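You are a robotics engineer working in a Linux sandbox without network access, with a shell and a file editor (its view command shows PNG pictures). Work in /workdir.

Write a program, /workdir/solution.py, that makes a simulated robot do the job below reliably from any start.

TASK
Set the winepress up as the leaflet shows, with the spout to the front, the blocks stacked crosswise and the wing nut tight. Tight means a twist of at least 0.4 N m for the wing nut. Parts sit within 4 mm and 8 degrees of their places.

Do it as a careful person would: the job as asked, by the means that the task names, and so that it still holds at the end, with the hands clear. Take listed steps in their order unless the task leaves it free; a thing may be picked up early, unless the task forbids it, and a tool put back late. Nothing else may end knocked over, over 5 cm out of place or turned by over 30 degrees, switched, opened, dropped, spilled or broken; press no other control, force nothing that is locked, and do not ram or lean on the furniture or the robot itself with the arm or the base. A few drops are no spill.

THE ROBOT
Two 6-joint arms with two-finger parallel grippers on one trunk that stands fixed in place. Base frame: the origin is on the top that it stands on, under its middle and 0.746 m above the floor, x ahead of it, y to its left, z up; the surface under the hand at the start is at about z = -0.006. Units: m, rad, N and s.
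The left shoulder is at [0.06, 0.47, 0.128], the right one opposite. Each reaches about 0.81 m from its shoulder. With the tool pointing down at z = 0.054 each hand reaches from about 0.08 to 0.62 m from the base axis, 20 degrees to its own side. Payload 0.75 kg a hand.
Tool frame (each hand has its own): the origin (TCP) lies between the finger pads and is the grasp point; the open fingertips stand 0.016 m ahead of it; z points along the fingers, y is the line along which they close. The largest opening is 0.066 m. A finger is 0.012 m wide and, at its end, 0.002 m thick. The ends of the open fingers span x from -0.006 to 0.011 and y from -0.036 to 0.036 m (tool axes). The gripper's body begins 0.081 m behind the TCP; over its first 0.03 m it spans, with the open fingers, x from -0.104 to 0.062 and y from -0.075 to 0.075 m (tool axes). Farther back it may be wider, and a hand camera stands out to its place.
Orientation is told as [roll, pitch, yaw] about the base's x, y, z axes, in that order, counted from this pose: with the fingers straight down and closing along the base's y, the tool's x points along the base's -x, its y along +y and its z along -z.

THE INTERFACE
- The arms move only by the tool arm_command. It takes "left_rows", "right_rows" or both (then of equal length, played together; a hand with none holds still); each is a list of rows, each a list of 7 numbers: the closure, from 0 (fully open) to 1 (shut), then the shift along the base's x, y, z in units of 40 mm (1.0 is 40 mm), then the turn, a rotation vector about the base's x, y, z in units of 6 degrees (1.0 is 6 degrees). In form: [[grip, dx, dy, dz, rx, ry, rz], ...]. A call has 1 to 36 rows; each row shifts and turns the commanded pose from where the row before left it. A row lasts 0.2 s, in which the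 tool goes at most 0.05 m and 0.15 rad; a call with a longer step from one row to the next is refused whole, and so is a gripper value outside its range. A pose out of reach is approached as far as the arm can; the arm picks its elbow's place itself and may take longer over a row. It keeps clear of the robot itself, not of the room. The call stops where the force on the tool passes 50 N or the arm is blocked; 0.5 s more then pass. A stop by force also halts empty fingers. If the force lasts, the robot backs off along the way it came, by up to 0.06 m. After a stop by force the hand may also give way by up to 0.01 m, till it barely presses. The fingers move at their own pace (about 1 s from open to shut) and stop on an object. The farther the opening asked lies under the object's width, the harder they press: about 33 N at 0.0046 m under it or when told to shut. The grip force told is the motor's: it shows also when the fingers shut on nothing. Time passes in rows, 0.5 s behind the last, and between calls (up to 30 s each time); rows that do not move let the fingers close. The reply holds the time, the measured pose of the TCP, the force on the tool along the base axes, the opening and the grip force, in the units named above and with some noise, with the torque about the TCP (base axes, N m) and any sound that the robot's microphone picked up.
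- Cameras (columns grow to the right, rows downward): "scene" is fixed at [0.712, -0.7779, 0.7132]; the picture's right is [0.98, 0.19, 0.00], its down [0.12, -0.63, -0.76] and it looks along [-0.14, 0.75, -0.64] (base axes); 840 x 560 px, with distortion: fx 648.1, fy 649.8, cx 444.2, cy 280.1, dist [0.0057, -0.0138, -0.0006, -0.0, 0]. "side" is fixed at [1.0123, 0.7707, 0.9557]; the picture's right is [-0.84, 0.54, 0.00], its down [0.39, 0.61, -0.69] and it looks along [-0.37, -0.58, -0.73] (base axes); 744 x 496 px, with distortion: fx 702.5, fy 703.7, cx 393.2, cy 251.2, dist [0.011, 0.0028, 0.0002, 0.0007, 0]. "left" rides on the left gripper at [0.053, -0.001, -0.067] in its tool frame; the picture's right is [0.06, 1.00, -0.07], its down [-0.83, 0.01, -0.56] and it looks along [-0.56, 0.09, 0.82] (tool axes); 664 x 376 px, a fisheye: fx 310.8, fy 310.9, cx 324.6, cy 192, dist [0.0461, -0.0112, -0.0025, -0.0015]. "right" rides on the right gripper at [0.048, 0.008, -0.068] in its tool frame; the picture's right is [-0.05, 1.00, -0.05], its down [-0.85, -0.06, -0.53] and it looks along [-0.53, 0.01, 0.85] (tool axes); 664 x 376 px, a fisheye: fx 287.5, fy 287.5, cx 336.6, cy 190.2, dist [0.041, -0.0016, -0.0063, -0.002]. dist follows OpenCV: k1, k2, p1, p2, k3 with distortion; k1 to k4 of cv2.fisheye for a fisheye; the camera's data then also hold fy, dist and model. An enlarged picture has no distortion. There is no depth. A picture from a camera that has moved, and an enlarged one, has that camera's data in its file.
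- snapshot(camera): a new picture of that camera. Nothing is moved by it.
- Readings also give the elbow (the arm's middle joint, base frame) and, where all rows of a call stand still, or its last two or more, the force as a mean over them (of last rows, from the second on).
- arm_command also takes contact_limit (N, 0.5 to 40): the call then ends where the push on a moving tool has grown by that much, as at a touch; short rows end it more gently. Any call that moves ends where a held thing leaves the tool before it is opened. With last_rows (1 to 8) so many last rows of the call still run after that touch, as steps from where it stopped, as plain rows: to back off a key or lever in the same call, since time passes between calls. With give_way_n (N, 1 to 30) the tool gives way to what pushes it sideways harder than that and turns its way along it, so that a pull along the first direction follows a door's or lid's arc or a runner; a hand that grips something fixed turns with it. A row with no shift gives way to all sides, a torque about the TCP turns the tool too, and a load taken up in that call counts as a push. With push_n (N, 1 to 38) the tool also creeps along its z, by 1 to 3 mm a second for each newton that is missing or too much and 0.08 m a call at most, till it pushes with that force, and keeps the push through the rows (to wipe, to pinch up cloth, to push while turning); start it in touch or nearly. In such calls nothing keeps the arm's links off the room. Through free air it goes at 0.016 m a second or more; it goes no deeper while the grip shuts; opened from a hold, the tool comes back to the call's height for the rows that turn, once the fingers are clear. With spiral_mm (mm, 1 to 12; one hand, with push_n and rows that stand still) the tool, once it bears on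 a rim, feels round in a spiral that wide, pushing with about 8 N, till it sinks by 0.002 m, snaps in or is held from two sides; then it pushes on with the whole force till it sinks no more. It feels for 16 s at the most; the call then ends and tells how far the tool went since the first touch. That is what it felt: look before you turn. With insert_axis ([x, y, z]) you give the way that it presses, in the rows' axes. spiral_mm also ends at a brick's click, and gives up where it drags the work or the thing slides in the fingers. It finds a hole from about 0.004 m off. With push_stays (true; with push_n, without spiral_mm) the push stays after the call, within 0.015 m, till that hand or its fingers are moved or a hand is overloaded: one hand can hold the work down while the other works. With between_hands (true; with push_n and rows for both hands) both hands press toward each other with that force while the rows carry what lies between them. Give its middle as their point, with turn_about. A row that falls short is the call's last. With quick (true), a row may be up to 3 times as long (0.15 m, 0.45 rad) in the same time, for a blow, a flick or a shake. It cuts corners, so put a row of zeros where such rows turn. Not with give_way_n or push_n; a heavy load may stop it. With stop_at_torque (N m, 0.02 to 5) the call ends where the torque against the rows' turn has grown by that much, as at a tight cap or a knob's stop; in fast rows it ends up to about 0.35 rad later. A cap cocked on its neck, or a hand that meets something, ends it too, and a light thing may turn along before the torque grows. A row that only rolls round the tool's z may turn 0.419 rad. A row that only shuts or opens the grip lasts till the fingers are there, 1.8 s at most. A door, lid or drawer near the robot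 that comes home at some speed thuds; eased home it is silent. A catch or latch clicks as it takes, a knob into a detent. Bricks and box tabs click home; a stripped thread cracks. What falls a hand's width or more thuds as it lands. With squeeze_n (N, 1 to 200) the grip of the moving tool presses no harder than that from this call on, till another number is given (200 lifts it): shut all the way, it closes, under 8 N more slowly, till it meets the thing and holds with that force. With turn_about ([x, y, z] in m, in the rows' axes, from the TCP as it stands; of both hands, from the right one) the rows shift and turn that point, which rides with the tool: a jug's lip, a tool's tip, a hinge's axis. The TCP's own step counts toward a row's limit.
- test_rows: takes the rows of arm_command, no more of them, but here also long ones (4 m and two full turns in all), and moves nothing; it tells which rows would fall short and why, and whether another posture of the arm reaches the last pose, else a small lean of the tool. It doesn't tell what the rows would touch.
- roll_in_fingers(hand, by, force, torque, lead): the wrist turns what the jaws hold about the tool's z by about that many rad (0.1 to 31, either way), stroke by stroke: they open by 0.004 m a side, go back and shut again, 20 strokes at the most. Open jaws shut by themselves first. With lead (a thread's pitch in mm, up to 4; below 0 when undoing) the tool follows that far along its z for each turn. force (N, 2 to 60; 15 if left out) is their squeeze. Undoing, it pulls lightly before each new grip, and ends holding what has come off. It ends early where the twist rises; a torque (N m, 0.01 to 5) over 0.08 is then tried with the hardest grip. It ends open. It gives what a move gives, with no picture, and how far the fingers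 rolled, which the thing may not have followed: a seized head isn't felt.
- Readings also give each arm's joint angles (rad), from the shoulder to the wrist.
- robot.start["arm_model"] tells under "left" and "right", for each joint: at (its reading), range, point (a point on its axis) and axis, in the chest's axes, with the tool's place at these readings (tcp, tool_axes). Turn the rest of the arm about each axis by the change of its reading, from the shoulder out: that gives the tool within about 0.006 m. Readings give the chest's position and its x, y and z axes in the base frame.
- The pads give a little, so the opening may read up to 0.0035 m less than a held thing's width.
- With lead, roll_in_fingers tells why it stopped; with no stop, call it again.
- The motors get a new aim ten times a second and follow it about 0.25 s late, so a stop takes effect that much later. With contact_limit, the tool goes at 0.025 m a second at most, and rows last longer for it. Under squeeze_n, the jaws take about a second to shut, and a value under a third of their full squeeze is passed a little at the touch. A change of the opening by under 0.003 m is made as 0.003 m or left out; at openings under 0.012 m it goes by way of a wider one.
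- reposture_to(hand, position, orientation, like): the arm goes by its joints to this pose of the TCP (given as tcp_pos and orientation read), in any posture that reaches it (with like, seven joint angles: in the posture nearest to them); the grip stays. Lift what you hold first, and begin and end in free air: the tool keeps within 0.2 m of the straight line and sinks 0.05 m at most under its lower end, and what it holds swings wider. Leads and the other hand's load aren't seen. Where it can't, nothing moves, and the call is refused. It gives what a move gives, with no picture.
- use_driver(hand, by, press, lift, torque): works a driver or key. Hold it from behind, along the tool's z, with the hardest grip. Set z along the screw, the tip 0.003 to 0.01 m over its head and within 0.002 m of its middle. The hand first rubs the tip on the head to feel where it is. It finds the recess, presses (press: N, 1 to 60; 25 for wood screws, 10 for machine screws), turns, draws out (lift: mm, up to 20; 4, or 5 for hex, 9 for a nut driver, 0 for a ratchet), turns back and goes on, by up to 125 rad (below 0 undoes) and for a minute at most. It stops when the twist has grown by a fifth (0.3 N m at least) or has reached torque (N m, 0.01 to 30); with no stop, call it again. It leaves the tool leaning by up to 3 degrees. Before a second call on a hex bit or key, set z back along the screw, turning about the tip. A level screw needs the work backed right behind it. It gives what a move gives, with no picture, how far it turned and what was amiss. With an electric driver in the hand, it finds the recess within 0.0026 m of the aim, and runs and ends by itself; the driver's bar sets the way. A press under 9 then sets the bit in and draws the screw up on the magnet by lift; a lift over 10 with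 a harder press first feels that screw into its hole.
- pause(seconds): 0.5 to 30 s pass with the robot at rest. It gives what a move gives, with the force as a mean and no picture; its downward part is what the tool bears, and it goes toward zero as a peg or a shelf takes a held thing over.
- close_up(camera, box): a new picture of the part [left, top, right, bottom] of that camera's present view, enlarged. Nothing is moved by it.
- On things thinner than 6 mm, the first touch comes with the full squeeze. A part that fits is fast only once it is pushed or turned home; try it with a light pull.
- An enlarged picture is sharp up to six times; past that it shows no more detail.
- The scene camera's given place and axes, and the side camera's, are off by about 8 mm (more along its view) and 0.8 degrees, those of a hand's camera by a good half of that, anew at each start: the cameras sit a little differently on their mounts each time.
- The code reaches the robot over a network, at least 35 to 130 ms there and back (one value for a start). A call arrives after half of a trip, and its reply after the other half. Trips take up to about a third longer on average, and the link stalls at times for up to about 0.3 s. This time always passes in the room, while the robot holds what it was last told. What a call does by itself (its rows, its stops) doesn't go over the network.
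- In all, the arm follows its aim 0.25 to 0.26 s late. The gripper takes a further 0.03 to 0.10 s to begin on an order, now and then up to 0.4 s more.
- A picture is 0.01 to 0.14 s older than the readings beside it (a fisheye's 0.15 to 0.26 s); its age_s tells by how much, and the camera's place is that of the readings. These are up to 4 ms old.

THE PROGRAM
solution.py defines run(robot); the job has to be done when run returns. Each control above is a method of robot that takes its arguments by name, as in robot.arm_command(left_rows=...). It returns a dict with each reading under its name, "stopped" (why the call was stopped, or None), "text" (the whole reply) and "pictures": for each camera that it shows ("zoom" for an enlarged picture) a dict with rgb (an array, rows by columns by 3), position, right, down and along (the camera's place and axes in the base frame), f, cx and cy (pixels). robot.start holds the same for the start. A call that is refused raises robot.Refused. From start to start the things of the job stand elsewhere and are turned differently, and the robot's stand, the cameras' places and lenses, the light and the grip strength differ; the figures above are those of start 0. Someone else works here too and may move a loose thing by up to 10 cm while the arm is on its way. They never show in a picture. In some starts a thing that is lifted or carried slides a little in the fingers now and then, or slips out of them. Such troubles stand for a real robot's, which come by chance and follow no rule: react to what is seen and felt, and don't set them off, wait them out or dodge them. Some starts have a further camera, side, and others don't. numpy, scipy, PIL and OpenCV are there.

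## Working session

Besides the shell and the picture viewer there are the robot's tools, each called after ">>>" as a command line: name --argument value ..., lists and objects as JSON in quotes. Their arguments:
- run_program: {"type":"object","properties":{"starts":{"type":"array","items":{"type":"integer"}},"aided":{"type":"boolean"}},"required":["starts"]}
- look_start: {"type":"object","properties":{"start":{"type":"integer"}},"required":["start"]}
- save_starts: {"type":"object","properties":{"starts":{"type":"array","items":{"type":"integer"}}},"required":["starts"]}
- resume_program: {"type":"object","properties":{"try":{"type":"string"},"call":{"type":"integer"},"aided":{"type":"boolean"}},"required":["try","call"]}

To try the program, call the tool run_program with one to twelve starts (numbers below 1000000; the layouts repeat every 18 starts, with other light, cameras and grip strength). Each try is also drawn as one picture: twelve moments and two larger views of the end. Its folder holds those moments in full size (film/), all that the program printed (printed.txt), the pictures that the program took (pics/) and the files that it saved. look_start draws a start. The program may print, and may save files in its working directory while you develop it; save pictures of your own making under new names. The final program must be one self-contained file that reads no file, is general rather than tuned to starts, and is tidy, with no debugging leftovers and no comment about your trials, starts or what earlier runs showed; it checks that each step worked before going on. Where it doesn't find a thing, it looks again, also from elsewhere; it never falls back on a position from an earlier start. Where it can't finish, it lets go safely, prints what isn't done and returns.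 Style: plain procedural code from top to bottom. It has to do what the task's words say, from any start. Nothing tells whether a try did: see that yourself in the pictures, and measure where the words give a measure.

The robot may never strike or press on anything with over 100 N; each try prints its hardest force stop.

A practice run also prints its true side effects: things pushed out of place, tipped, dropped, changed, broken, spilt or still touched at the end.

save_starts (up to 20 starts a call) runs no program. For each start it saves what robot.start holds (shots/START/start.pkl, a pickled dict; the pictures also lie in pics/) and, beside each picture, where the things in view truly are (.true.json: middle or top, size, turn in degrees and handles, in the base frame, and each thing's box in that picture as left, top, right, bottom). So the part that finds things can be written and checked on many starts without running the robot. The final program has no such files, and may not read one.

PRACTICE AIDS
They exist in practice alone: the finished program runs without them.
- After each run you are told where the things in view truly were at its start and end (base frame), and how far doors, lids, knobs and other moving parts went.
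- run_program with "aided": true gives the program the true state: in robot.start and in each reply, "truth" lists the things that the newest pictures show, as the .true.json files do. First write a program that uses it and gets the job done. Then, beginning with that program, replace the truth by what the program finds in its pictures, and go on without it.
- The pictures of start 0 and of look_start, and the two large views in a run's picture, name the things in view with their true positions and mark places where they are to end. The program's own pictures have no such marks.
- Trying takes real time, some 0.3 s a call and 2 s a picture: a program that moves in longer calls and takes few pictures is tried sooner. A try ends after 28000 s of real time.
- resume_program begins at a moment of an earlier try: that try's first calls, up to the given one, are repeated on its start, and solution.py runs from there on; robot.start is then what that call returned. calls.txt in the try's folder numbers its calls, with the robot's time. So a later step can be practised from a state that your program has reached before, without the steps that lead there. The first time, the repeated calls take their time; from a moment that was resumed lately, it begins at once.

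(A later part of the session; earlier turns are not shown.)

View /workdir/tmp/a.png

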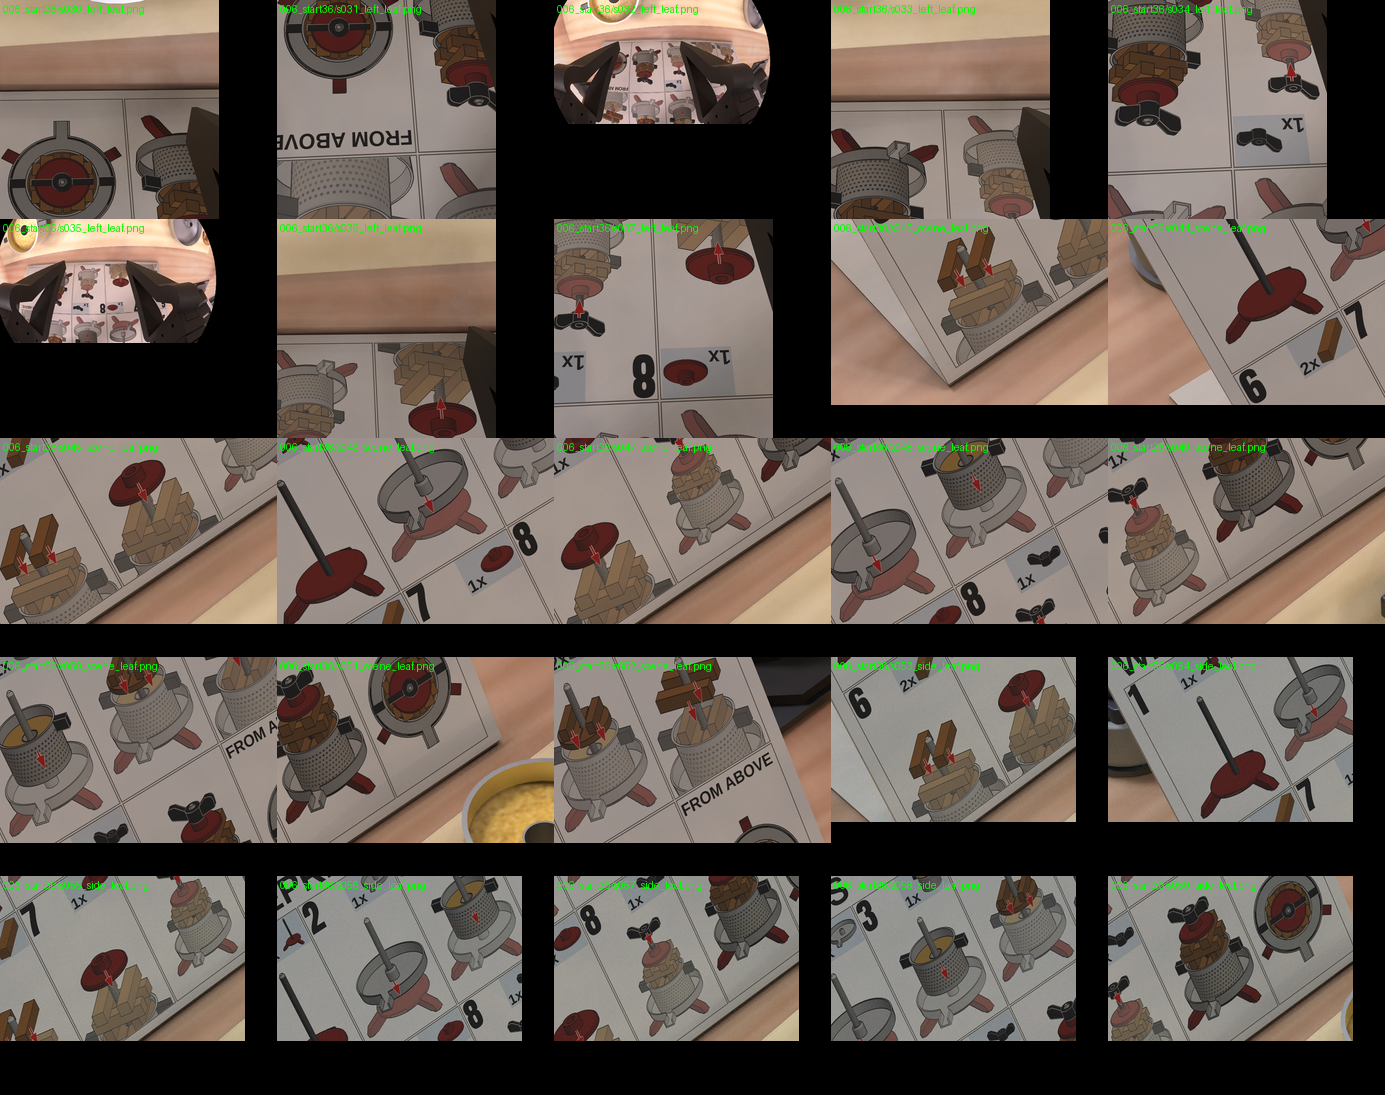

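```bash
cd /workdir && python3 build.py final && wc solution.py && python3 -m pyflakes solution.py 2>&1 | head; grep -n "open(\|truth\|np.load\|imwrite\|pickle\|\.save" solution.py | head; python3 -c "import ast;ast.parse(open('solution.py').read())"; cat dev/judge.py | head -80
```

```text
  2059  12740 100865 solution.py
python3.13: No module named pyflakes
# judge.py RUNPREFIX: true errors of the parts at the end (aided runs)
import sys,glob,pickle,re
exec(open('/workdir/dev/sol.py').read()); exec(open('/workdir/dev/tools.py').read())
def judge(things,s=None):
    T,s=true_poses(things,s); S=inverse(T['stand'][0]); o=[]; state['belief']={'size':[s]}; ok=True
    for step in SEAT:
        what='block' if step in('lower','upper') else step; mid=np.array([v[1] for v in TRUE.values() if v[0]==what][0])*s/1e3
        for slot in places(step):
            c=[(norm((apply(S@p,mid)-apply(g,mid))*[1,1,what!='nut'])*1e3,abs(wrapped(heading(S@p)-heading(g)))/DEG*(what not in('nut','plate')),t) for k,(p,t) in T.items() if kind(k)==what for g in slot]
            d,a,t=min(c,key=lambda c:c[0]+c[1]) if c else (-1,0,0); bad=d>4 or a>8 or t>8; ok&=not bad
            o.append(f"{step[:2]} {d:.1f}"+(f'/{a:.0f}' if a>1.5 else '')+(f't{t}' if t else '')+'!'*int(bad))
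    return ('OK  ' if ok else 'BAD ')+' '.join(o)+(' gap %.1f'%((T['nut'][0][2,3]-T['plate'][0][2,3]-.023*s)*1e3) if 'nut' in T and 'plate' in T else '')
if __name__=='__main__':
  for d in sorted(glob.glob(f'/workdir/runs/{sys.argv[1]}*')):
    best=[]
    for f in sorted(glob.glob(d+'/p*.pkl'))[-3:]:
        t=pickle.load(open(f,'rb'))['truth'] or []
        best+=[x for x in t if not any(x['name']==y['name'] and norm(np.subtract(x['centre'],y['centre']))<.004 for y in best)]
    print(d[14:],judge(best),open(d+'/log.txt').read().split()[-1]+'s')
```

```bash
cd /workdir; ls src dev
```

```text
dev:
base.py
calib.py
cheat.py
det.py
e1.py
e10.py
e11.py
e12.py
e2.py
e3.py
e4.py
e5.py
e6.py
e7.py
e8.py
e9.py
ed.py
errs.py
fake.py
geo.py
hist.py
hooks.py
judge.py
kin.py
kin2.py
kin3.py
kin4.py
off.py
plansim.py
resume.py
show.py
sol.py
srv.py
tight.py
tools.py
top.py
trace.py
vis0.py
way.py

src:
a_geometry.py
b_shapes.py
c_vision.py
e_motion.py
f_plan.py
g_search.py
g_skills.py
h_nut.py
z_run.py
```

```bash
cd /workdir && cat > tmp/unused.py <<'E'
import ast,re,builtins
s=open('solution.py').read(); t=ast.parse(s)
loads={}
for n in ast.walk(t):
    if isinstance(n,ast.Name) and isinstance(n.ctx,ast.Load): loads[n.id]=loads.get(n.id,0)+1
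top=set()
for n in t.body:
    if isinstance(n,(ast.FunctionDef,ast.ClassDef)): top.add(n.name)
    elif isinstance(n,ast.Assign):
        for x in n.targets:
            for m in ast.walk(x):
                if isinstance(m,ast.Name): top.add(m.id)
    elif isinstance(n,(ast.Import,ast.ImportFrom)):
        for a in n.names: top.add((a.asname or a.name).split('.')[0])
print('unused top:',[x for x in top if x not in loads])
for f in t.body:
    if isinstance(f,ast.FunctionDef):
        st={m.id for m in ast.walk(f) if isinstance(m,ast.Name) and isinstance(m.ctx,ast.Store)}
        ar={a.arg for m in ast.walk(f) if isinstance(m,ast.arguments) for a in m.args+m.kwonlyargs+([m.vararg] if m.vararg else [])+([m.kwarg] if m.kwarg else [])}
        inner={m.name for m in ast.walk(f) if isinstance(m,(ast.FunctionDef,ast.ExceptHandler)) and m.name}
        ld={m.id for m in ast.walk(f) if isinstance(m,ast.Name) and isinstance(m.ctx,ast.Load)}
        u=[x for x in (st|ar)-ld if x!='_']; und=[x for x in ld-st-ar-top-inner if not hasattr(builtins,x)]
        if u or und: print(f.name,'unused',u,'undefined',und)
print(max(len(l) for l in s.splitlines()))
print([l for l in s.splitlines() if 'print(' in l])
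print([l.strip() for l in s.splitlines() if re.search(r'trial|earlier run|layout|start \d|debug|TODO',l,re.I)])
E
python3 tmp/unused.py; head -30 solution.py; tail -60 solution.py; cp solution.py tmp/final_v1.py
```

```text
unused top: ['run']
discover unused ['score'] undefined []
find_leaflet unused ['score'] undefined []
147
['            print(f"Mishap: {reason}.")', '        print(f"Giving up: {trouble}.")', '        print(f"The hands are not clear: {trouble}.")', '    print(f"Not done: {\', \'.join(undone)}." if undone else f"The winepress is set up, and its wing nut took {torque:.2f} N m.")']
['def trial(name, pose, views):', 'match, fitted = trial(missing[0], pose, in_order)', 'match, fitted = trial(missing[0], best_turned(what, fitted, views) if what in ("stand", "basket", "pan") else fitted, in_order)', 'tried.append(trial("leaflet", ranked[0], views))']
"""Sets the winepress up: pan, basket, half moons, crossed blocks, plate and a tight wing nut.

One Kalman filter holds the places of the things and cameras and the errors of the arms. It is fed by
fitting edge models of the things to the pictures. Poses are 4 x 4 matrices; units are m and rad.
"""
import cv2
import numpy as np
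from scipy.spatial import cKDTree
from scipy.spatial.transform import Rotation

X, Y, Z = np.eye(3)
DEG = np.pi / 180
HANDS = ("left", "right")


# ---------------------------------------------------------------- poses

def turn(vector):
    return Rotation.from_rotvec(vector).as_matrix()


def frame(place=(0, 0, 0), axes=np.eye(3)):
    place, axes = np.asarray(place, float), np.asarray(axes)
    pose = np.zeros(np.broadcast_shapes(place.shape[:-1], axes.shape[:-2]) + (4, 4))
    pose[..., :3, :3], pose[..., :3, 3], pose[..., 3, 3] = axes, place, 1
    return pose


def about(axis, angle):
    """The turn about a unit axis as a pose, for one angle or for many."""
            open_to(hand, reading(hand, "finger_gap") + 0.012)
        if least_room(hand, read_joints(hand)[None], FULL_OPENING, obstacles())[0] < 0.006:
            back_off(hand)
        if name and not sees(name, hand, other(hand), "scene"):
            del state["belief"][name]
    survey()
    if state["seats"] and "nut" not in stack():
        unseat(misplaced())


def attempt(step, *arguments):
    """Does a step. After a mishap it puts things in order and tries again, a few times."""
    for count in range(10):
        try:
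            if count:
                recover()
            return step(*arguments)
        except (Trouble, state["robot"].Refused) as trouble:
            reason = str(trouble)
            print(f"Mishap: {reason}.")
    raise Trouble(reason)


def withdraw():
    for name in known([held(hand) for hand in HANDS]):
        move_aside(name, place("stand")[:3, 3])
    for hand in HANDS if known(["stand"]) else ():
        stand_by(hand, [tool(other(hand))])


def left_undone(torque):
    """What is not as the leaflet shows."""
    if state["seats"]:
        for name in misplaced():
            del state["seats"][name]
    return [f"{what} in place" for step, what in JOB.items() if vacant(step)] + ([] if torque > TIGHT else ["the wing nut tight"])


def run(robot):
    begin(robot)
    for hand in HANDS:
        fit(prepared(state["lenses"][hand], hand), fingers(hand))
    torque = 0.0
    try:
        attempt(survey)
        attempt(slide_between_arms)
        attempt(find_front)
        for step, what in JOB.items():
            attempt(fill, step)
            if vacant(step):
                raise Trouble(f"{what} will not sit right")
        torque = attempt(tighten)
    except Trouble as trouble:
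        print(f"Giving up: {trouble}.")
    try:
        attempt(withdraw)
    except Trouble as trouble:
        print(f"The hands are not clear: {trouble}.")
    undone = left_undone(torque)
    print(f"Not done: {', '.join(undone)}." if undone else f"The winepress is set up, and its wing nut took {torque:.2f} N m.")
```

>>> run_program --starts '[72,73,74,75,76,77]'

```text
start 72: the program ran to its end; ended at 1548 s after 879 calls; force stops 0; side effects: none; picture: runs/041_start72/film.png
truly, at the start (base frame, m): winepress stand middle [0.538, -0.009, 0.104], turned 5.0 degrees; juice pan middle [0.444, -0.222, 0.018], turned 35.0 degrees; pulp basket middle [0.449, 0.2, 0.04], turned -92.0 degrees; half moon board middle [0.401, -0.367, 0.019], turned 171.0 degrees; half moon board middle [0.49, -0.36, 0.019], turned 34.0 degrees; press block middle [0.582, 0.139, 0.014], turned 179.0 degrees; press block middle [0.57, 0.207, 0.014], turned -11.0 degrees; press block middle [0.596, 0.25, 0.014], turned -4.0 degrees; press block middle [0.591, 0.343, 0.014], turned 160.0 degrees; pressure plate middle [0.563, 0.425, 0.012], turned 142.0 degrees; wing nut middle [0.608, -0.147, 0.021], turned -43.0 degrees; yellow t-shirt middle [0.455, 0.736, 0.026], its own corners (two of the hem, then the upper outer ends) [[0.535, 0.738, -0.005], [0.462, 0.732, -0.005], [0.409, 0.836, -0.005], [0.508, 0.658, -0.005]], the middle of its top edge [0.372, 0.761, -0.001], 21% lying open; winepress leaflet middle [0.221, 0.088, 0.126], turned 84.0 degrees; winepress work board middle [0.508, -0.005, -0.001], turned 88.0 degrees
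truly, at the end (base frame, m): winepress stand middle [0.463, 0.039, 0.104], turned -9.0 degrees; juice pan middle [0.458, 0.01, 0.049], turned -9.0 degrees; pulp basket middle [0.46, 0.021, 0.075], turned 171.0 degrees; half moon board middle [0.483, 0.019, 0.107], turned -9.0 degrees; half moon board middle [0.439, 0.026, 0.107], turned 171.0 degrees; press block middle [0.465, 0.044, 0.13], turned 169.0 degrees; press block middle [0.456, 0.005, 0.13], turned 171.0 degrees; press block middle [0.481, 0.02, 0.148], turned -101.0 degrees; press block middle [0.44, 0.028, 0.148], turned 79.0 degrees; pressure plate middle [0.46, 0.023, 0.168], turned 70.0 degrees; wing nut middle [0.46, 0.021, 0.194], turned -42.0 degrees; winepress leaflet middle [0.221, 0.088, 0.126], turned 84.0 degrees; winepress work board middle [0.507, -0.004, -0.001], turned 88.0 degrees
Mishap: the left arm stopped: stopped in row 6 (left hand): the held thing left the tool; the commanded pose is now the measured one.
Mishap: the block is not where it was.
The winepress is set up, and its wing nut took 0.61 N m.

start 73: the program ran to its end; ended at 1605 s after 914 calls; force stops 0; side effects: none; picture: runs/041_start73/film.png
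truly, at the start (base frame, m): winepress stand middle [0.458, 0.004, 0.111], turned 95.0 degrees; juice pan middle [0.473, -0.166, 0.023], turned -61.0 degrees; pulp basket middle [0.432, 0.199, 0.046], turned -62.0 degrees; half moon board middle [0.449, -0.406, 0.019], turned -4.0 degrees; half moon board middle [0.533, -0.329, 0.024], turned 44.0 degrees; press block middle [0.576, 0.19, 0.02], turned -166.0 degrees; press block middle [0.548, 0.223, 0.02], turned 14.0 degrees; press block middle [0.538, 0.297, 0.02], turned 13.0 degrees; press block middle [0.555, 0.365, 0.02], turned 23.0 degrees; pressure plate middle [0.379, 0.353, 0.021], turned 72.0 degrees; wing nut middle [0.6, -0.121, 0.026], turned 135.0 degrees; winepress leaflet middle [0.21, -0.077, 0.132], turned 98.0 degrees; winepress work board middle [0.505, 0.026, 0.005], turned 93.0 degrees
truly, at the end (base frame, m): winepress stand middle [0.452, 0.016, 0.111], turned 92.0 degrees; juice pan middle [0.482, 0.018, 0.055], turned 92.0 degrees; pulp basket middle [0.469, 0.019, 0.081], turned -90.0 degrees; half moon board middle [0.47, 0.04, 0.114], turned 92.0 degrees; half moon board middle [0.469, -0.005, 0.113], turned -90.0 degrees; press block middle [0.448, 0.017, 0.137], turned 87.0 degrees; press block middle [0.491, 0.016, 0.137], turned -90.0 degrees; press block middle [0.47, 0.036, 0.156], turned -2.0 degrees; press block middle [0.467, -0.005, 0.156], turned -2.0 degrees; pressure plate middle [0.469, 0.016, 0.176], turned -21.0 degrees; wing nut middle [0.469, 0.017, 0.202], turned -135.0 degrees; winepress leaflet middle [0.21, -0.077, 0.132], turned 98.0 degrees; winepress work board middle [0.505, 0.026, 0.005], turned 93.0 degrees
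Mishap: the block is not where it was.
Mishap: the nut is not where it was.
The winepress is set up, and its wing nut took 0.57 N m.

start 74: the program ran to its end; ended at 1374 s after 793 calls; force stops 0; side effects: none; picture: runs/041_start74/film.png
truly, at the start (base frame, m): winepress stand middle [0.453, 0.081, 0.107], turned 110.0 degrees; juice pan middle [0.454, -0.16, 0.019], turned 143.0 degrees; pulp basket middle [0.424, 0.268, 0.041], turned -81.0 degrees; half moon board middle [0.49, -0.353, 0.018], turned 150.0 degrees; half moon board middle [0.622, -0.329, 0.02], turned 61.0 degrees; press block middle [0.551, 0.235, 0.015], turned -5.0 degrees; press block middle [0.583, 0.277, 0.015], turned -169.0 degrees; press block middle [0.579, 0.326, 0.015], turned -176.0 degrees; press block middle [0.546, 0.383, 0.015], turned -165.0 degrees; pressure plate middle [0.469, 0.507, 0.011], turned 156.0 degrees; wing nut middle [0.607, -0.092, 0.022], turned 97.0 degrees; winepress leaflet middle [0.202, 0.016, 0.127], turned 99.0 degrees; winepress work board middle [0.502, 0.067, 0.0], turned 92.0 degrees
truly, at the end (base frame, m): winepress stand middle [0.432, 0.035, 0.107], turned 104.0 degrees; juice pan middle [0.462, 0.042, 0.051], turned 103.0 degrees; pulp basket middle [0.449, 0.039, 0.077], turned -76.0 degrees; half moon board middle [0.455, 0.017, 0.11], turned -76.0 degrees; half moon board middle [0.443, 0.062, 0.11], turned 104.0 degrees; press block middle [0.429, 0.034, 0.133], turned -76.0 degrees; press block middle [0.468, 0.044, 0.133], turned 104.0 degrees; press block middle [0.444, 0.059, 0.152], turned -167.0 degrees; press block middle [0.454, 0.019, 0.152], turned 13.0 degrees; pressure plate middle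 [0.448, 0.039, 0.173], turned -25.0 degrees; wing nut middle [0.449, 0.039, 0.2], turned 25.0 degrees; winepress leaflet middle [0.202, 0.016, 0.127], turned 99.0 degrees; winepress work board middle [0.502, 0.067, 0.0], turned 92.0 degrees
The winepress is set up, and its wing nut took 0.59 N m.

start 75: the program ran to its end; ended at 1424 s after 779 calls; force stops 0; side effects: none; picture: runs/041_start75/film.png
truly, at the start (base frame, m): winepress stand middle [0.456, -0.024, 0.11], turned -3.0 degrees; juice pan middle [0.397, -0.271, 0.017], turned 124.0 degrees; pulp basket middle [0.433, 0.183, 0.04], turned -66.0 degrees; half moon board middle [0.317, -0.407, 0.017], turned -37.0 degrees; half moon board middle [0.555, -0.423, 0.017], turned -141.0 degrees; press block middle [0.544, 0.118, 0.013], turned 0.0 degrees; press block middle [0.554, 0.16, 0.013], turned 1.0 degrees; press block middle [0.545, 0.2, 0.013], turned -2.0 degrees; press block middle [0.549, 0.31, 0.013], turned -138.0 degrees; pressure plate middle [0.375, 0.389, 0.008], turned -144.0 degrees; wing nut middle [0.562, -0.216, 0.019], turned -34.0 degrees; winepress leaflet middle [0.171, -0.053, 0.123], turned 87.0 degrees; winepress work board middle [0.463, -0.048, -0.003], turned 88.0 degrees
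truly, at the end (base frame, m): winepress stand middle [0.418, 0.024, 0.11], turned -3.0 degrees; juice pan middle [0.416, -0.008, 0.05], turned -2.0 degrees; pulp basket middle [0.416, 0.004, 0.078], turned -3.0 degrees; half moon board middle [0.393, 0.008, 0.112], turned 177.0 degrees; half moon board middle [0.441, 0.004, 0.112], turned -3.0 degrees; press block middle [0.419, 0.028, 0.137], turned -3.0 degrees; press block middle [0.415, -0.018, 0.137], turned -4.0 degrees; press block middle [0.394, 0.006, 0.157], turned -93.0 degrees; press block middle [0.438, 0.004, 0.157], turned 87.0 degrees; pressure plate middle [0.416, 0.006, 0.178], turned -147.0 degrees; wing nut middle [0.417, 0.005, 0.207], turned -111.0 degrees; winepress leaflet middle [0.171, -0.053, 0.123], turned 87.0 degrees; winepress work board middle [0.456, -0.037, -0.003], turned 88.0 degrees
The winepress is set up, and its wing nut took 0.58 N m.

start 76: the program ran to its end; ended at 1490 s after 830 calls; force stops 0; side effects: none; picture: runs/041_start76/film.png
truly, at the start (base frame, m): winepress stand middle [0.512, -0.009, 0.109], turned 88.0 degrees; juice pan middle [0.469, -0.185, 0.018], turned 134.0 degrees; pulp basket middle [0.423, 0.228, 0.041], turned 10.0 degrees; half moon board middle [0.456, -0.37, 0.019], turned 138.0 degrees; half moon board middle [0.585, -0.409, 0.008], turned 109.0 degrees; press block middle [0.583, 0.185, 0.015], turned -5.0 degrees; press block middle [0.584, 0.232, 0.015], turned 168.0 degrees; press block middle [0.574, 0.274, 0.015], turned 1.0 degrees; press block middle [0.557, 0.307, 0.015], turned 178.0 degrees; pressure plate middle [0.548, 0.434, 0.011], turned -133.0 degrees; wing nut middle [0.619, -0.199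, 0.021], turned -78.0 degrees; winepress leaflet middle [0.191, 0.059, 0.126], turned 94.0 degrees; yellow t-shirt middle [0.372, 0.732, 0.025], its own corners (two of the hem, then the upper outer ends) [[0.45, 0.742, -0.005], [0.379, 0.729, -0.005], [0.316, 0.828, -0.006], [0.431, 0.659, -0.006]], the middle of its top edge [0.287, 0.75, -0.002], 21% lying open; winepress work board middle [0.506, 0.014, -0.001], turned 91.0 degrees
truly, at the end (base frame, m): winepress stand middle [0.438, 0.071, 0.109], turned 84.0 degrees; juice pan middle [0.469, 0.068, 0.051], turned 84.0 degrees; pulp basket middle [0.456, 0.068, 0.078], turned -96.0 degrees; half moon board middle [0.454, 0.044, 0.112], turned -97.0 degrees; half moon board middle [0.46, 0.091, 0.112], turned 84.0 degrees; press block middle [0.436, 0.07, 0.136], turned -96.0 degrees; press block middle [0.479, 0.067, 0.136], turned 84.0 degrees; press block middle [0.459, 0.09, 0.155], turned -6.0 degrees; press block middle [0.454, 0.048, 0.155], turned 174.0 degrees; pressure plate middle [0.456, 0.069, 0.176], turned -120.0 degrees; wing nut middle [0.457, 0.069, 0.204], turned 120.0 degrees; winepress leaflet middle [0.191, 0.059, 0.126], turned 94.0 degrees; winepress work board middle [0.497, 0.021, -0.001], turned 91.0 degrees
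Mishap: the left arm stopped: stopped in row 9 (left hand): the held thing left the tool; the commanded pose is now the measured one.
The winepress is set up, and its wing nut took 0.78 N m.

start 77: the program ran to its end; ended at 1547 s after 888 calls; force stops 0; side effects: none; picture: runs/041_start77/film.png
truly, at the start (base frame, m): winepress stand middle [0.437, 0.007, 0.112], turned 92.0 degrees; juice pan middle [0.443, -0.211, 0.022], turned -34.0 degrees; pulp basket middle [0.375, 0.232, 0.045], turned 124.0 degrees; half moon board middle [0.405, -0.383, 0.023], turned -157.0 degrees; half moon board middle [0.617, -0.291, 0.023], turned -171.0 degrees; press block middle [0.532, 0.137, 0.018], turned -169.0 degrees; press block middle [0.523, 0.215, 0.018], turned 1.0 degrees; press block middle [0.54, 0.28, 0.018], turned 169.0 degrees; press block middle [0.517, 0.334, 0.018], turned -22.0 degrees; pressure plate middle [0.374, 0.376, 0.02], turned 38.0 degrees; wing nut middle [0.619, -0.133, 0.025], turned -81.0 degrees; winepress leaflet middle [0.195, -0.057, 0.13], turned 91.0 degrees; winepress work board middle [0.486, 0.003, 0.003], turned 96.0 degrees
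truly, at the end (base frame, m): winepress stand middle [0.452, 0.021, 0.112], turned 77.0 degrees; juice pan middle [0.482, 0.014, 0.055], turned 77.0 degrees; pulp basket middle [0.47, 0.019, 0.082], turned 78.0 degrees; half moon board middle [0.476, 0.039, 0.115], turned 76.0 degrees; half moon board middle [0.464, -0.006, 0.115], turned -103.0 degrees; press block middle [0.45, 0.021, 0.139], turned 75.0 degrees; press block middle [0.489, 0.01, 0.139], turned -103.0 degrees; press block middle [0.475, 0.037, 0.158], turned 166.0 degrees; press block middle [0.464, -0.005, 0.158], turned -15.0 degrees; pressure plate middle [0.469, 0.016, 0.179], turned -68.0 degrees; wing nut middle [0.469, 0.017, 0.207], turned -107.0 degrees; winepress leaflet middle [0.195, -0.057, 0.13], turned 91.0 degrees; winepress work board middle [0.486, 0.003, 0.003], turned 96.0 degrees
The winepress is set up, and its wing nut took 0.54 N m.
```

```bash
cd /workdir; cmp solution.py tmp/final_v1.py && echo same; ls runs/041_start72 runs/041_start72/film; grep -n "def true_poses" -A22 dev/tools.py; grep -n "^TRUE" -A6 dev/tools.py; grep -n "def start_of" -A10 dev/off.py; grep -n "def places" -A18 solution.py; grep -n "^SEAT" -A4 solution.py
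```

```text
same
runs/041_start72:
calls.txt
film
film.png
pics
printed.txt
solution.py

runs/041_start72/film:
00_0s.png
01_94s.png
02_120s.png
03_176s.png
04_252s.png
05_376s.png
06_475s.png
07_671s.png
08_925s.png
09_1218s.png
10_1356s.png
11_1548s.png
2:def true_poses(things,s=None):
3-    out={}; cnt={}
4-    if s is None: s=[t for t in things if t['name']=='winepress stand'][0]['size'][2]/.2145
5-    for t in things:
6-        if t['name'] in TRUE:
7-            k,mid=TRUE[t['name']]; cnt[k]=cnt.get(k,0)+1; n=f'{k} {cnt[k]}' if k in('moon','block') else k
8-            out[n]=(frame(t['centre'])@about(Z,t['yaw']*DEG)@frame(-np.array(mid)/1e3*(1 if k in('board','leaflet') else s)),t['tilt'])
9-    return out,s
10-def overlay(view,names=None,k=1):
11-    im=cv2.resize(view['rgb'][...,::-1].copy(),None,fx=k,fy=k,interpolation=cv2.INTER_CUBIC)
12-    P,_,w,o=visible_edges(view,names or known()+fingers('left')+fingers('right'))
13-    for p,a in zip((project(view,P)+.5)*k-.5,w): cv2.circle(im,(int(p[0]*16),int(p[1]*16)),10,(0,255,0) if a==1 else (255,200,0),-1,cv2.LINE_AA,4)
14-    return im
15-def sheet(ims,cols,path='/workdir/tmp/a.png',w=520):
16-    ims=[cv2.resize(i,(w,int(i.shape[0]*w/i.shape[1])),interpolation=cv2.INTER_AREA) for i in ims]; rows=[]
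17-    for i in range(0,len(ims),cols):
18-        h=max(a.shape[0] for a in ims[i:i+cols]); r=np.zeros((h,w*cols,3),np.uint8)
19-        for j,a in enumerate(ims[i:i+cols]): r[:a.shape[0],j*w:j*w+w]=a
20-        rows.append(r)
21-    cv2.imwrite(path,np.vstack(rows))
1:TRUE={'winepress stand':('stand',[0,19.1,107.25]),'juice pan':('pan',[0,-13,14]),'pulp basket':('basket',[0,0,37.5]),'half moon board':('moon',[24.5,0,15]),'press block':('block',[0,0,10]),'pressure plate':('plate',[0,0,11.5]),'wing nut':('nut',[0,0,17]),'winepress work board':('board',[0,0,-5.75]),'winepress leaflet':('leaflet',[0,0,132.5])}
2-def true_poses(things,s=None):
3-    out={}; cnt={}
4-    if s is None: s=[t for t in things if t['name']=='winepress stand'][0]['size'][2]/.2145
5-    for t in things:
6-        if t['name'] in TRUE:
7-            k,mid=TRUE[t['name']]; cnt[k]=cnt.get(k,0)+1; n=f'{k} {cnt[k]}' if k in('moon','block') else k
5:def start_of(n):
6-    st=pickle.load(open(f'/workdir/shots/{n}/start.pkl','rb')); T=[]
7-    for f in glob.glob(f'/workdir/shots/{n}/pics/*.true.json'):
8-        for t in json.load(open(f))['things']:
9-            if not any(t['centre']==u['centre'] for u in T): T.append(t)
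10-    begin(types.SimpleNamespace(start=st)); return (st,*true_poses(T))
11-def fmt(m): return ' '.join(f"{k.replace(' ','')}:{v:.2f}" for k,v in m.items())
12-def restore(run,name):
13-    d=glob.glob(f'/workdir/runs/{run}')[0]; name=f'p{name:04d}' if isinstance(name,int) else name
14-    st=pickle.load(open(d+'/start.pkl','rb')); begin(types.SimpleNamespace(start=st)); D=pickle.load(open(f'{d}/{name}.pkl','rb')); state.update(D['state']); state['truth']=D['truth']
15-    if 'view' in D: return prepared(dict(D['view'],rgb=cv2.imread(f'{d}/{name}.png')[...,::-1].copy()),D['view']['camera'])
1148:def places(step):
1149-    """The places that the leaflet shows for a step, in the stand's axes: for each one, the poses that are alike."""
1150-    def poses(x, y, *turns):
1151-        return [frame(np.array([x, y, SEAT[step]]) * scale()) @ about(Z, degrees * DEG) for degrees in turns]
1152-    if step == "pan":
1153-        return [poses(0, 0, 0)]
1154-    if step == "basket":
1155-        return [poses(0, 0, 0, 180)]
1156-    if step == "moon":
1157-        return [poses(0, 0, 0), poses(0, 0, 180)]
1158-    if step == "lower":
1159-        return [poses(0, 0.022, 0, 180), poses(0, -0.022, 0, 180)]
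1160-    if step == "upper":
1161-        return [poses(0.022, 0, 90, 270), poses(-0.022, 0, 90, 270)]
1162-    return [poses(0, 0, *range(0, 360, 15))]
1163-
1164-
1165-# ---------------------------------------------------------------- finding things
1166-
973:SEAT = {"pan": 0.034, "basket": 0.038, "moon": 0.095, "lower": 0.125, "upper": 0.145, "plate": 0.165, "nut": 0.1975}
974-TILTS = np.array([-30, -15, 0, 15, 27, 37, 45, 52, 61]) * DEG
975-MEETING_POINT = np.array([0.35, 0, 0.26])
976-
977-
--
1797:SEATED, TIGHT = 0.2, 0.4
1798-
1799-
1800-def cranking(stance, angles, height=0.0):
1801-    """Tool poses that put the shut fingertips on the circle of the nut's wings, at these azimuths.
```

View /workdir/runs/041_start72/film.png

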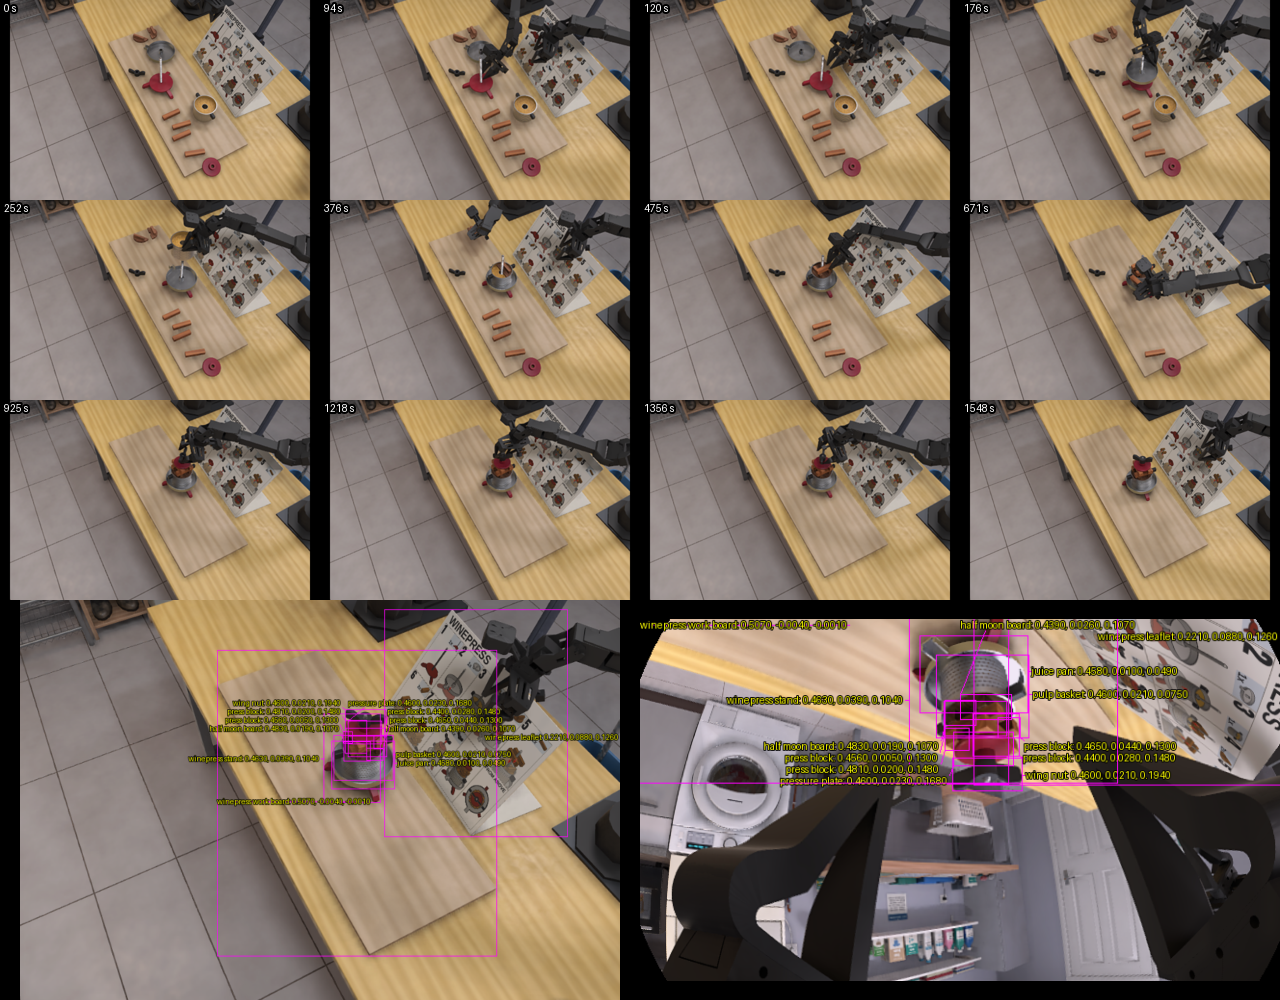

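```bash
cd /workdir && export OMP_NUM_THREADS=1 OPENBLAS_NUM_THREADS=1 && cat > dev/jtext.py <<'E'
# jtext.py FILE: lines "start: x y z yaw; ..." in the order stand pan basket moon moon block*4 plate nut
import sys,json,glob
src=open('/workdir/dev/judge.py').read().split("if __name__")[0]; exec(src)
NAMES=['winepress stand','juice pan','pulp basket']+['half moon board']*2+['press block']*4+['pressure plate','wing nut']
def scale_of(n):
    for f in glob.glob(f'/workdir/shots/{n%18}/pics/*.true.json'):
        for t in json.load(open(f))['things']:
            if t['name']=='winepress stand': return t['size'][2]/.2145
for line in open(sys.argv[1]):
    n,rest=line.split(':'); v=[list(map(float,p.split())) for p in rest.split(';')]
    s=scale_of(int(n)); print(n,f'{s:.3f}',judge([dict(name=a,centre=b[:3],yaw=b[3],tilt=0) for a,b in zip(NAMES,v)],s))
E
cat > tmp/ends.txt <<'E'
72: .463 .039 .104 -9; .458 .01 .049 -9; .46 .021 .075 171; .483 .019 .107 -9; .439 .026 .107 171; .465 .044 .13 169; .456 .005 .13 171; .481 .02 .148 -101; .44 .028 .148 79; .46 .023 .168 70; .46 .021 .194 -42
73: .452 .016 .111 92; .482 .018 .055 92; .469 .019 .081 -90; .47 .04 .114 92; .469 -.005 .113 -90; .448 .017 .137 87; .491 .016 .137 -90; .47 .036 .156 -2; .467 -.005 .156 -2; .469 .016 .176 -21; .469 .017 .202 -135
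74: .432 .035 .107 104; .462 .042 .051 103; .449 .039 .077 -76; .455 .017 .11 -76; .443 .062 .11 104; .429 .034 .133 -76; .468 .044 .133 104; .444 .059 .152 -167; .454 .019 .152 13; .448 .039 .173 -25; .449 .039 .2 25
75: .418 .024 .11 -3; .416 -.008 .05 -2; .416 .004 .078 -3; .393 .008 .112 177; .441 .004 .112 -3; .419 .028 .137 -3; .415 -.018 .137 -4; .394 .006 .157 -93; .438 .004 .157 87; .416 .006 .178 -147; .417 .005 .207 -111
76: .438 .071 .109 84; .469 .068 .051 84; .456 .068 .078 -96; .454 .044 .112 -97; .46 .091 .112 84; .436 .07 .136 -96; .479 .067 .136 84; .459 .09 .155 -6; .454 .048 .155 174; .456 .069 .176 -120; .457 .069 .204 120
77: .452 .021 .112 77; .482 .014 .055 77; .47 .019 .082 78; .476 .039 .115 76; .464 -.006 .115 -103; .45 .021 .139 75; .489 .01 .139 -103; .475 .037 .158 166; .464 -.005 .158 -15; .469 .016 .179 -68; .469 .017 .207 -107
E
python3 dev/jtext.py tmp/ends.txt
```

```text
72 0.928 OK  pa 0.5 ba 0.7 mo 1.2 mo 1.6 lo 2.8/2 lo 3.8 up 1.8/2 up 3.3/2 pl 1.5 nu 0.5 gap -0.4
73 0.942 OK  pa 1.0 ba 2.6/2 mo 1.0 mo 2.4/2 lo 1.7/5 lo 1.4/2 up 1.5/4 up 3.8/4 pl 1.2 nu 1.0 gap -0.8
74 0.951 OK  pa 0.6 ba 0.8 mo 1.1 mo 0.5 lo 0.6 lo 2.0 up 1.0 up 0.8 pl 1.7 nu 0.7 gap -0.1
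75 0.998 OK  pa 0.9 ba 1.4 mo 0.9 mo 1.9 lo 1.6 lo 1.5 up 1.1 up 1.3 pl 1.8 nu 0.0 gap 0.6
76 0.974 OK  pa 0.4 ba 1.2 mo 2.1 mo 1.4 lo 1.5 lo 1.2 up 0.7 up 0.6 pl 0.7 nu 0.5 gap 0.2
77 0.970 OK  pa 0.6 ba 2.3 mo 1.2 mo 0.8 lo 1.0/2 lo 2.7 up 0.7 up 1.7/2 pl 1.3 nu 1.1 gap 0.4
```

```bash
cd /workdir && ls runs/041_start72/pics | wc -l; ls runs/041_start72/pics | tail -30 | tr '\n' ' '; echo; head -5 runs/041_start72/calls.txt | cut -c1-200; grep -n "scene\|side" runs/041_start72/calls.txt | cut -c1-120 | tail -70
```

```text
674
910_left.json 910_left.png 911_zoom.json 911_zoom.png 913_left.json 913_left.png 914_zoom.json 914_zoom.png 916_left.json 916_left.png 917_zoom.json 917_zoom.png 919_left.json 919_left.png 920_zoom.json 920_zoom.png 923_left.json 923_left.png 924_zoom.json 924_zoom.png 925_zoom.json 925_zoom.png 928_left.json 928_left.png 929_left.json 929_left.png 930_zoom.json 930_zoom.png 931_zoom.json 931_zoom.png 
1 6.2 s arm_command
2 6.3 s snapshot
3 9.7 s arm_command
4 9.8 s snapshot
5 12.4 s arm_command
```

```bash
cd /workdir && grep -n "^def " src/g_skills.py src/h_nut.py src/z_run.py | cut -c1-140
```

```text
src/g_skills.py:9:def learn(view):
src/g_skills.py:24:def views_of(name, hand, *further, radius=0.12):
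src/g_skills.py:29:def jumped(name, views, jump):
src/g_skills.py:42:def follow(suspects, views, jump=JUMP):
src/g_skills.py:55:def sees(name, hand, *further, jump=JUMP):
src/g_skills.py:61:def check_turn(name, views):
src/g_skills.py:70:def forget(names):
src/g_skills.py:76:def check_places(hand):
src/g_skills.py:87:def find_again(name, hand):
src/g_skills.py:95:def stand_by(hand, busy_poses, swing=0.0):
src/g_skills.py:111:def holds(hand, name):
src/g_skills.py:116:def check_hold(hand, *cameras):
src/g_skills.py:128:def grasp(name, hand, grip):
src/g_skills.py:145:def back_off(hand):
src/g_skills.py:151:def release(hand, name):
src/g_skills.py:158:def pick(name, hand, grip):
src/g_skills.py:172:def let_go(hand):
src/g_skills.py:179:def carry(hand, pose):
src/g_skills.py:187:def put_down(hand, pose):
src/g_skills.py:198:def hold_out(hand, pose):
src/g_skills.py:204:def on_stand(goal, height=0.0):
src/g_skills.py:209:def line_up(hand, goal, height):
src/g_skills.py:220:def sinks(hand, goal, height):
src/g_skills.py:233:def put_on(hand, goal):
src/g_skills.py:267:def sits(name, goal, distance, angle):
src/g_skills.py:275:def sits_well(name, goal):
src/g_skills.py:281:def vacant(step):
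src/g_skills.py:287:def move_on(name, goals):
src/g_skills.py:309:def aside(name, centre):
src/g_skills.py:318:def move_aside(name, centre):
src/g_skills.py:323:def unseat(names):
src/g_skills.py:329:def review(name, hand, step, goal):
src/g_skills.py:345:def misplaced():
src/g_skills.py:356:def advance(step):
src/g_skills.py:372:def fill(step):
src/h_nut.py:3:def slide_costs(shifts):
src/h_nut.py:11:def reach_to(hand, shifts):
src/h_nut.py:15:def sliding_grip(way):
src/h_nut.py:28:def slide_stand(shift):
src/h_nut.py:51:def shut_in(name, shift):
src/h_nut.py:63:def slide_between_arms():
src/h_nut.py:83:def cranking(stance, angles, height=0.0):
src/h_nut.py:93:def points_nut():
src/h_nut.py:123:def over_nut(hand, roll, swing=0.0, back=0.0):
src/h_nut.py:133:def sees_nut(hand, *further):
src/h_nut.py:140:def wind(hand, seated):
src/h_nut.py:170:def tighten():
src/z_run.py:9:def overviews(spots):
src/z_run.py:22:def find_things(near, far):
src/z_run.py:37:def survey():
src/z_run.py:59:def find_front():
src/z_run.py:77:def let_fall(name):
src/z_run.py:86:def recover():
src/z_run.py:106:def attempt(step, *arguments):
src/z_run.py:119:def withdraw():
src/z_run.py:126:def left_undone(torque):
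src/z_run.py:134:def run(robot):
```

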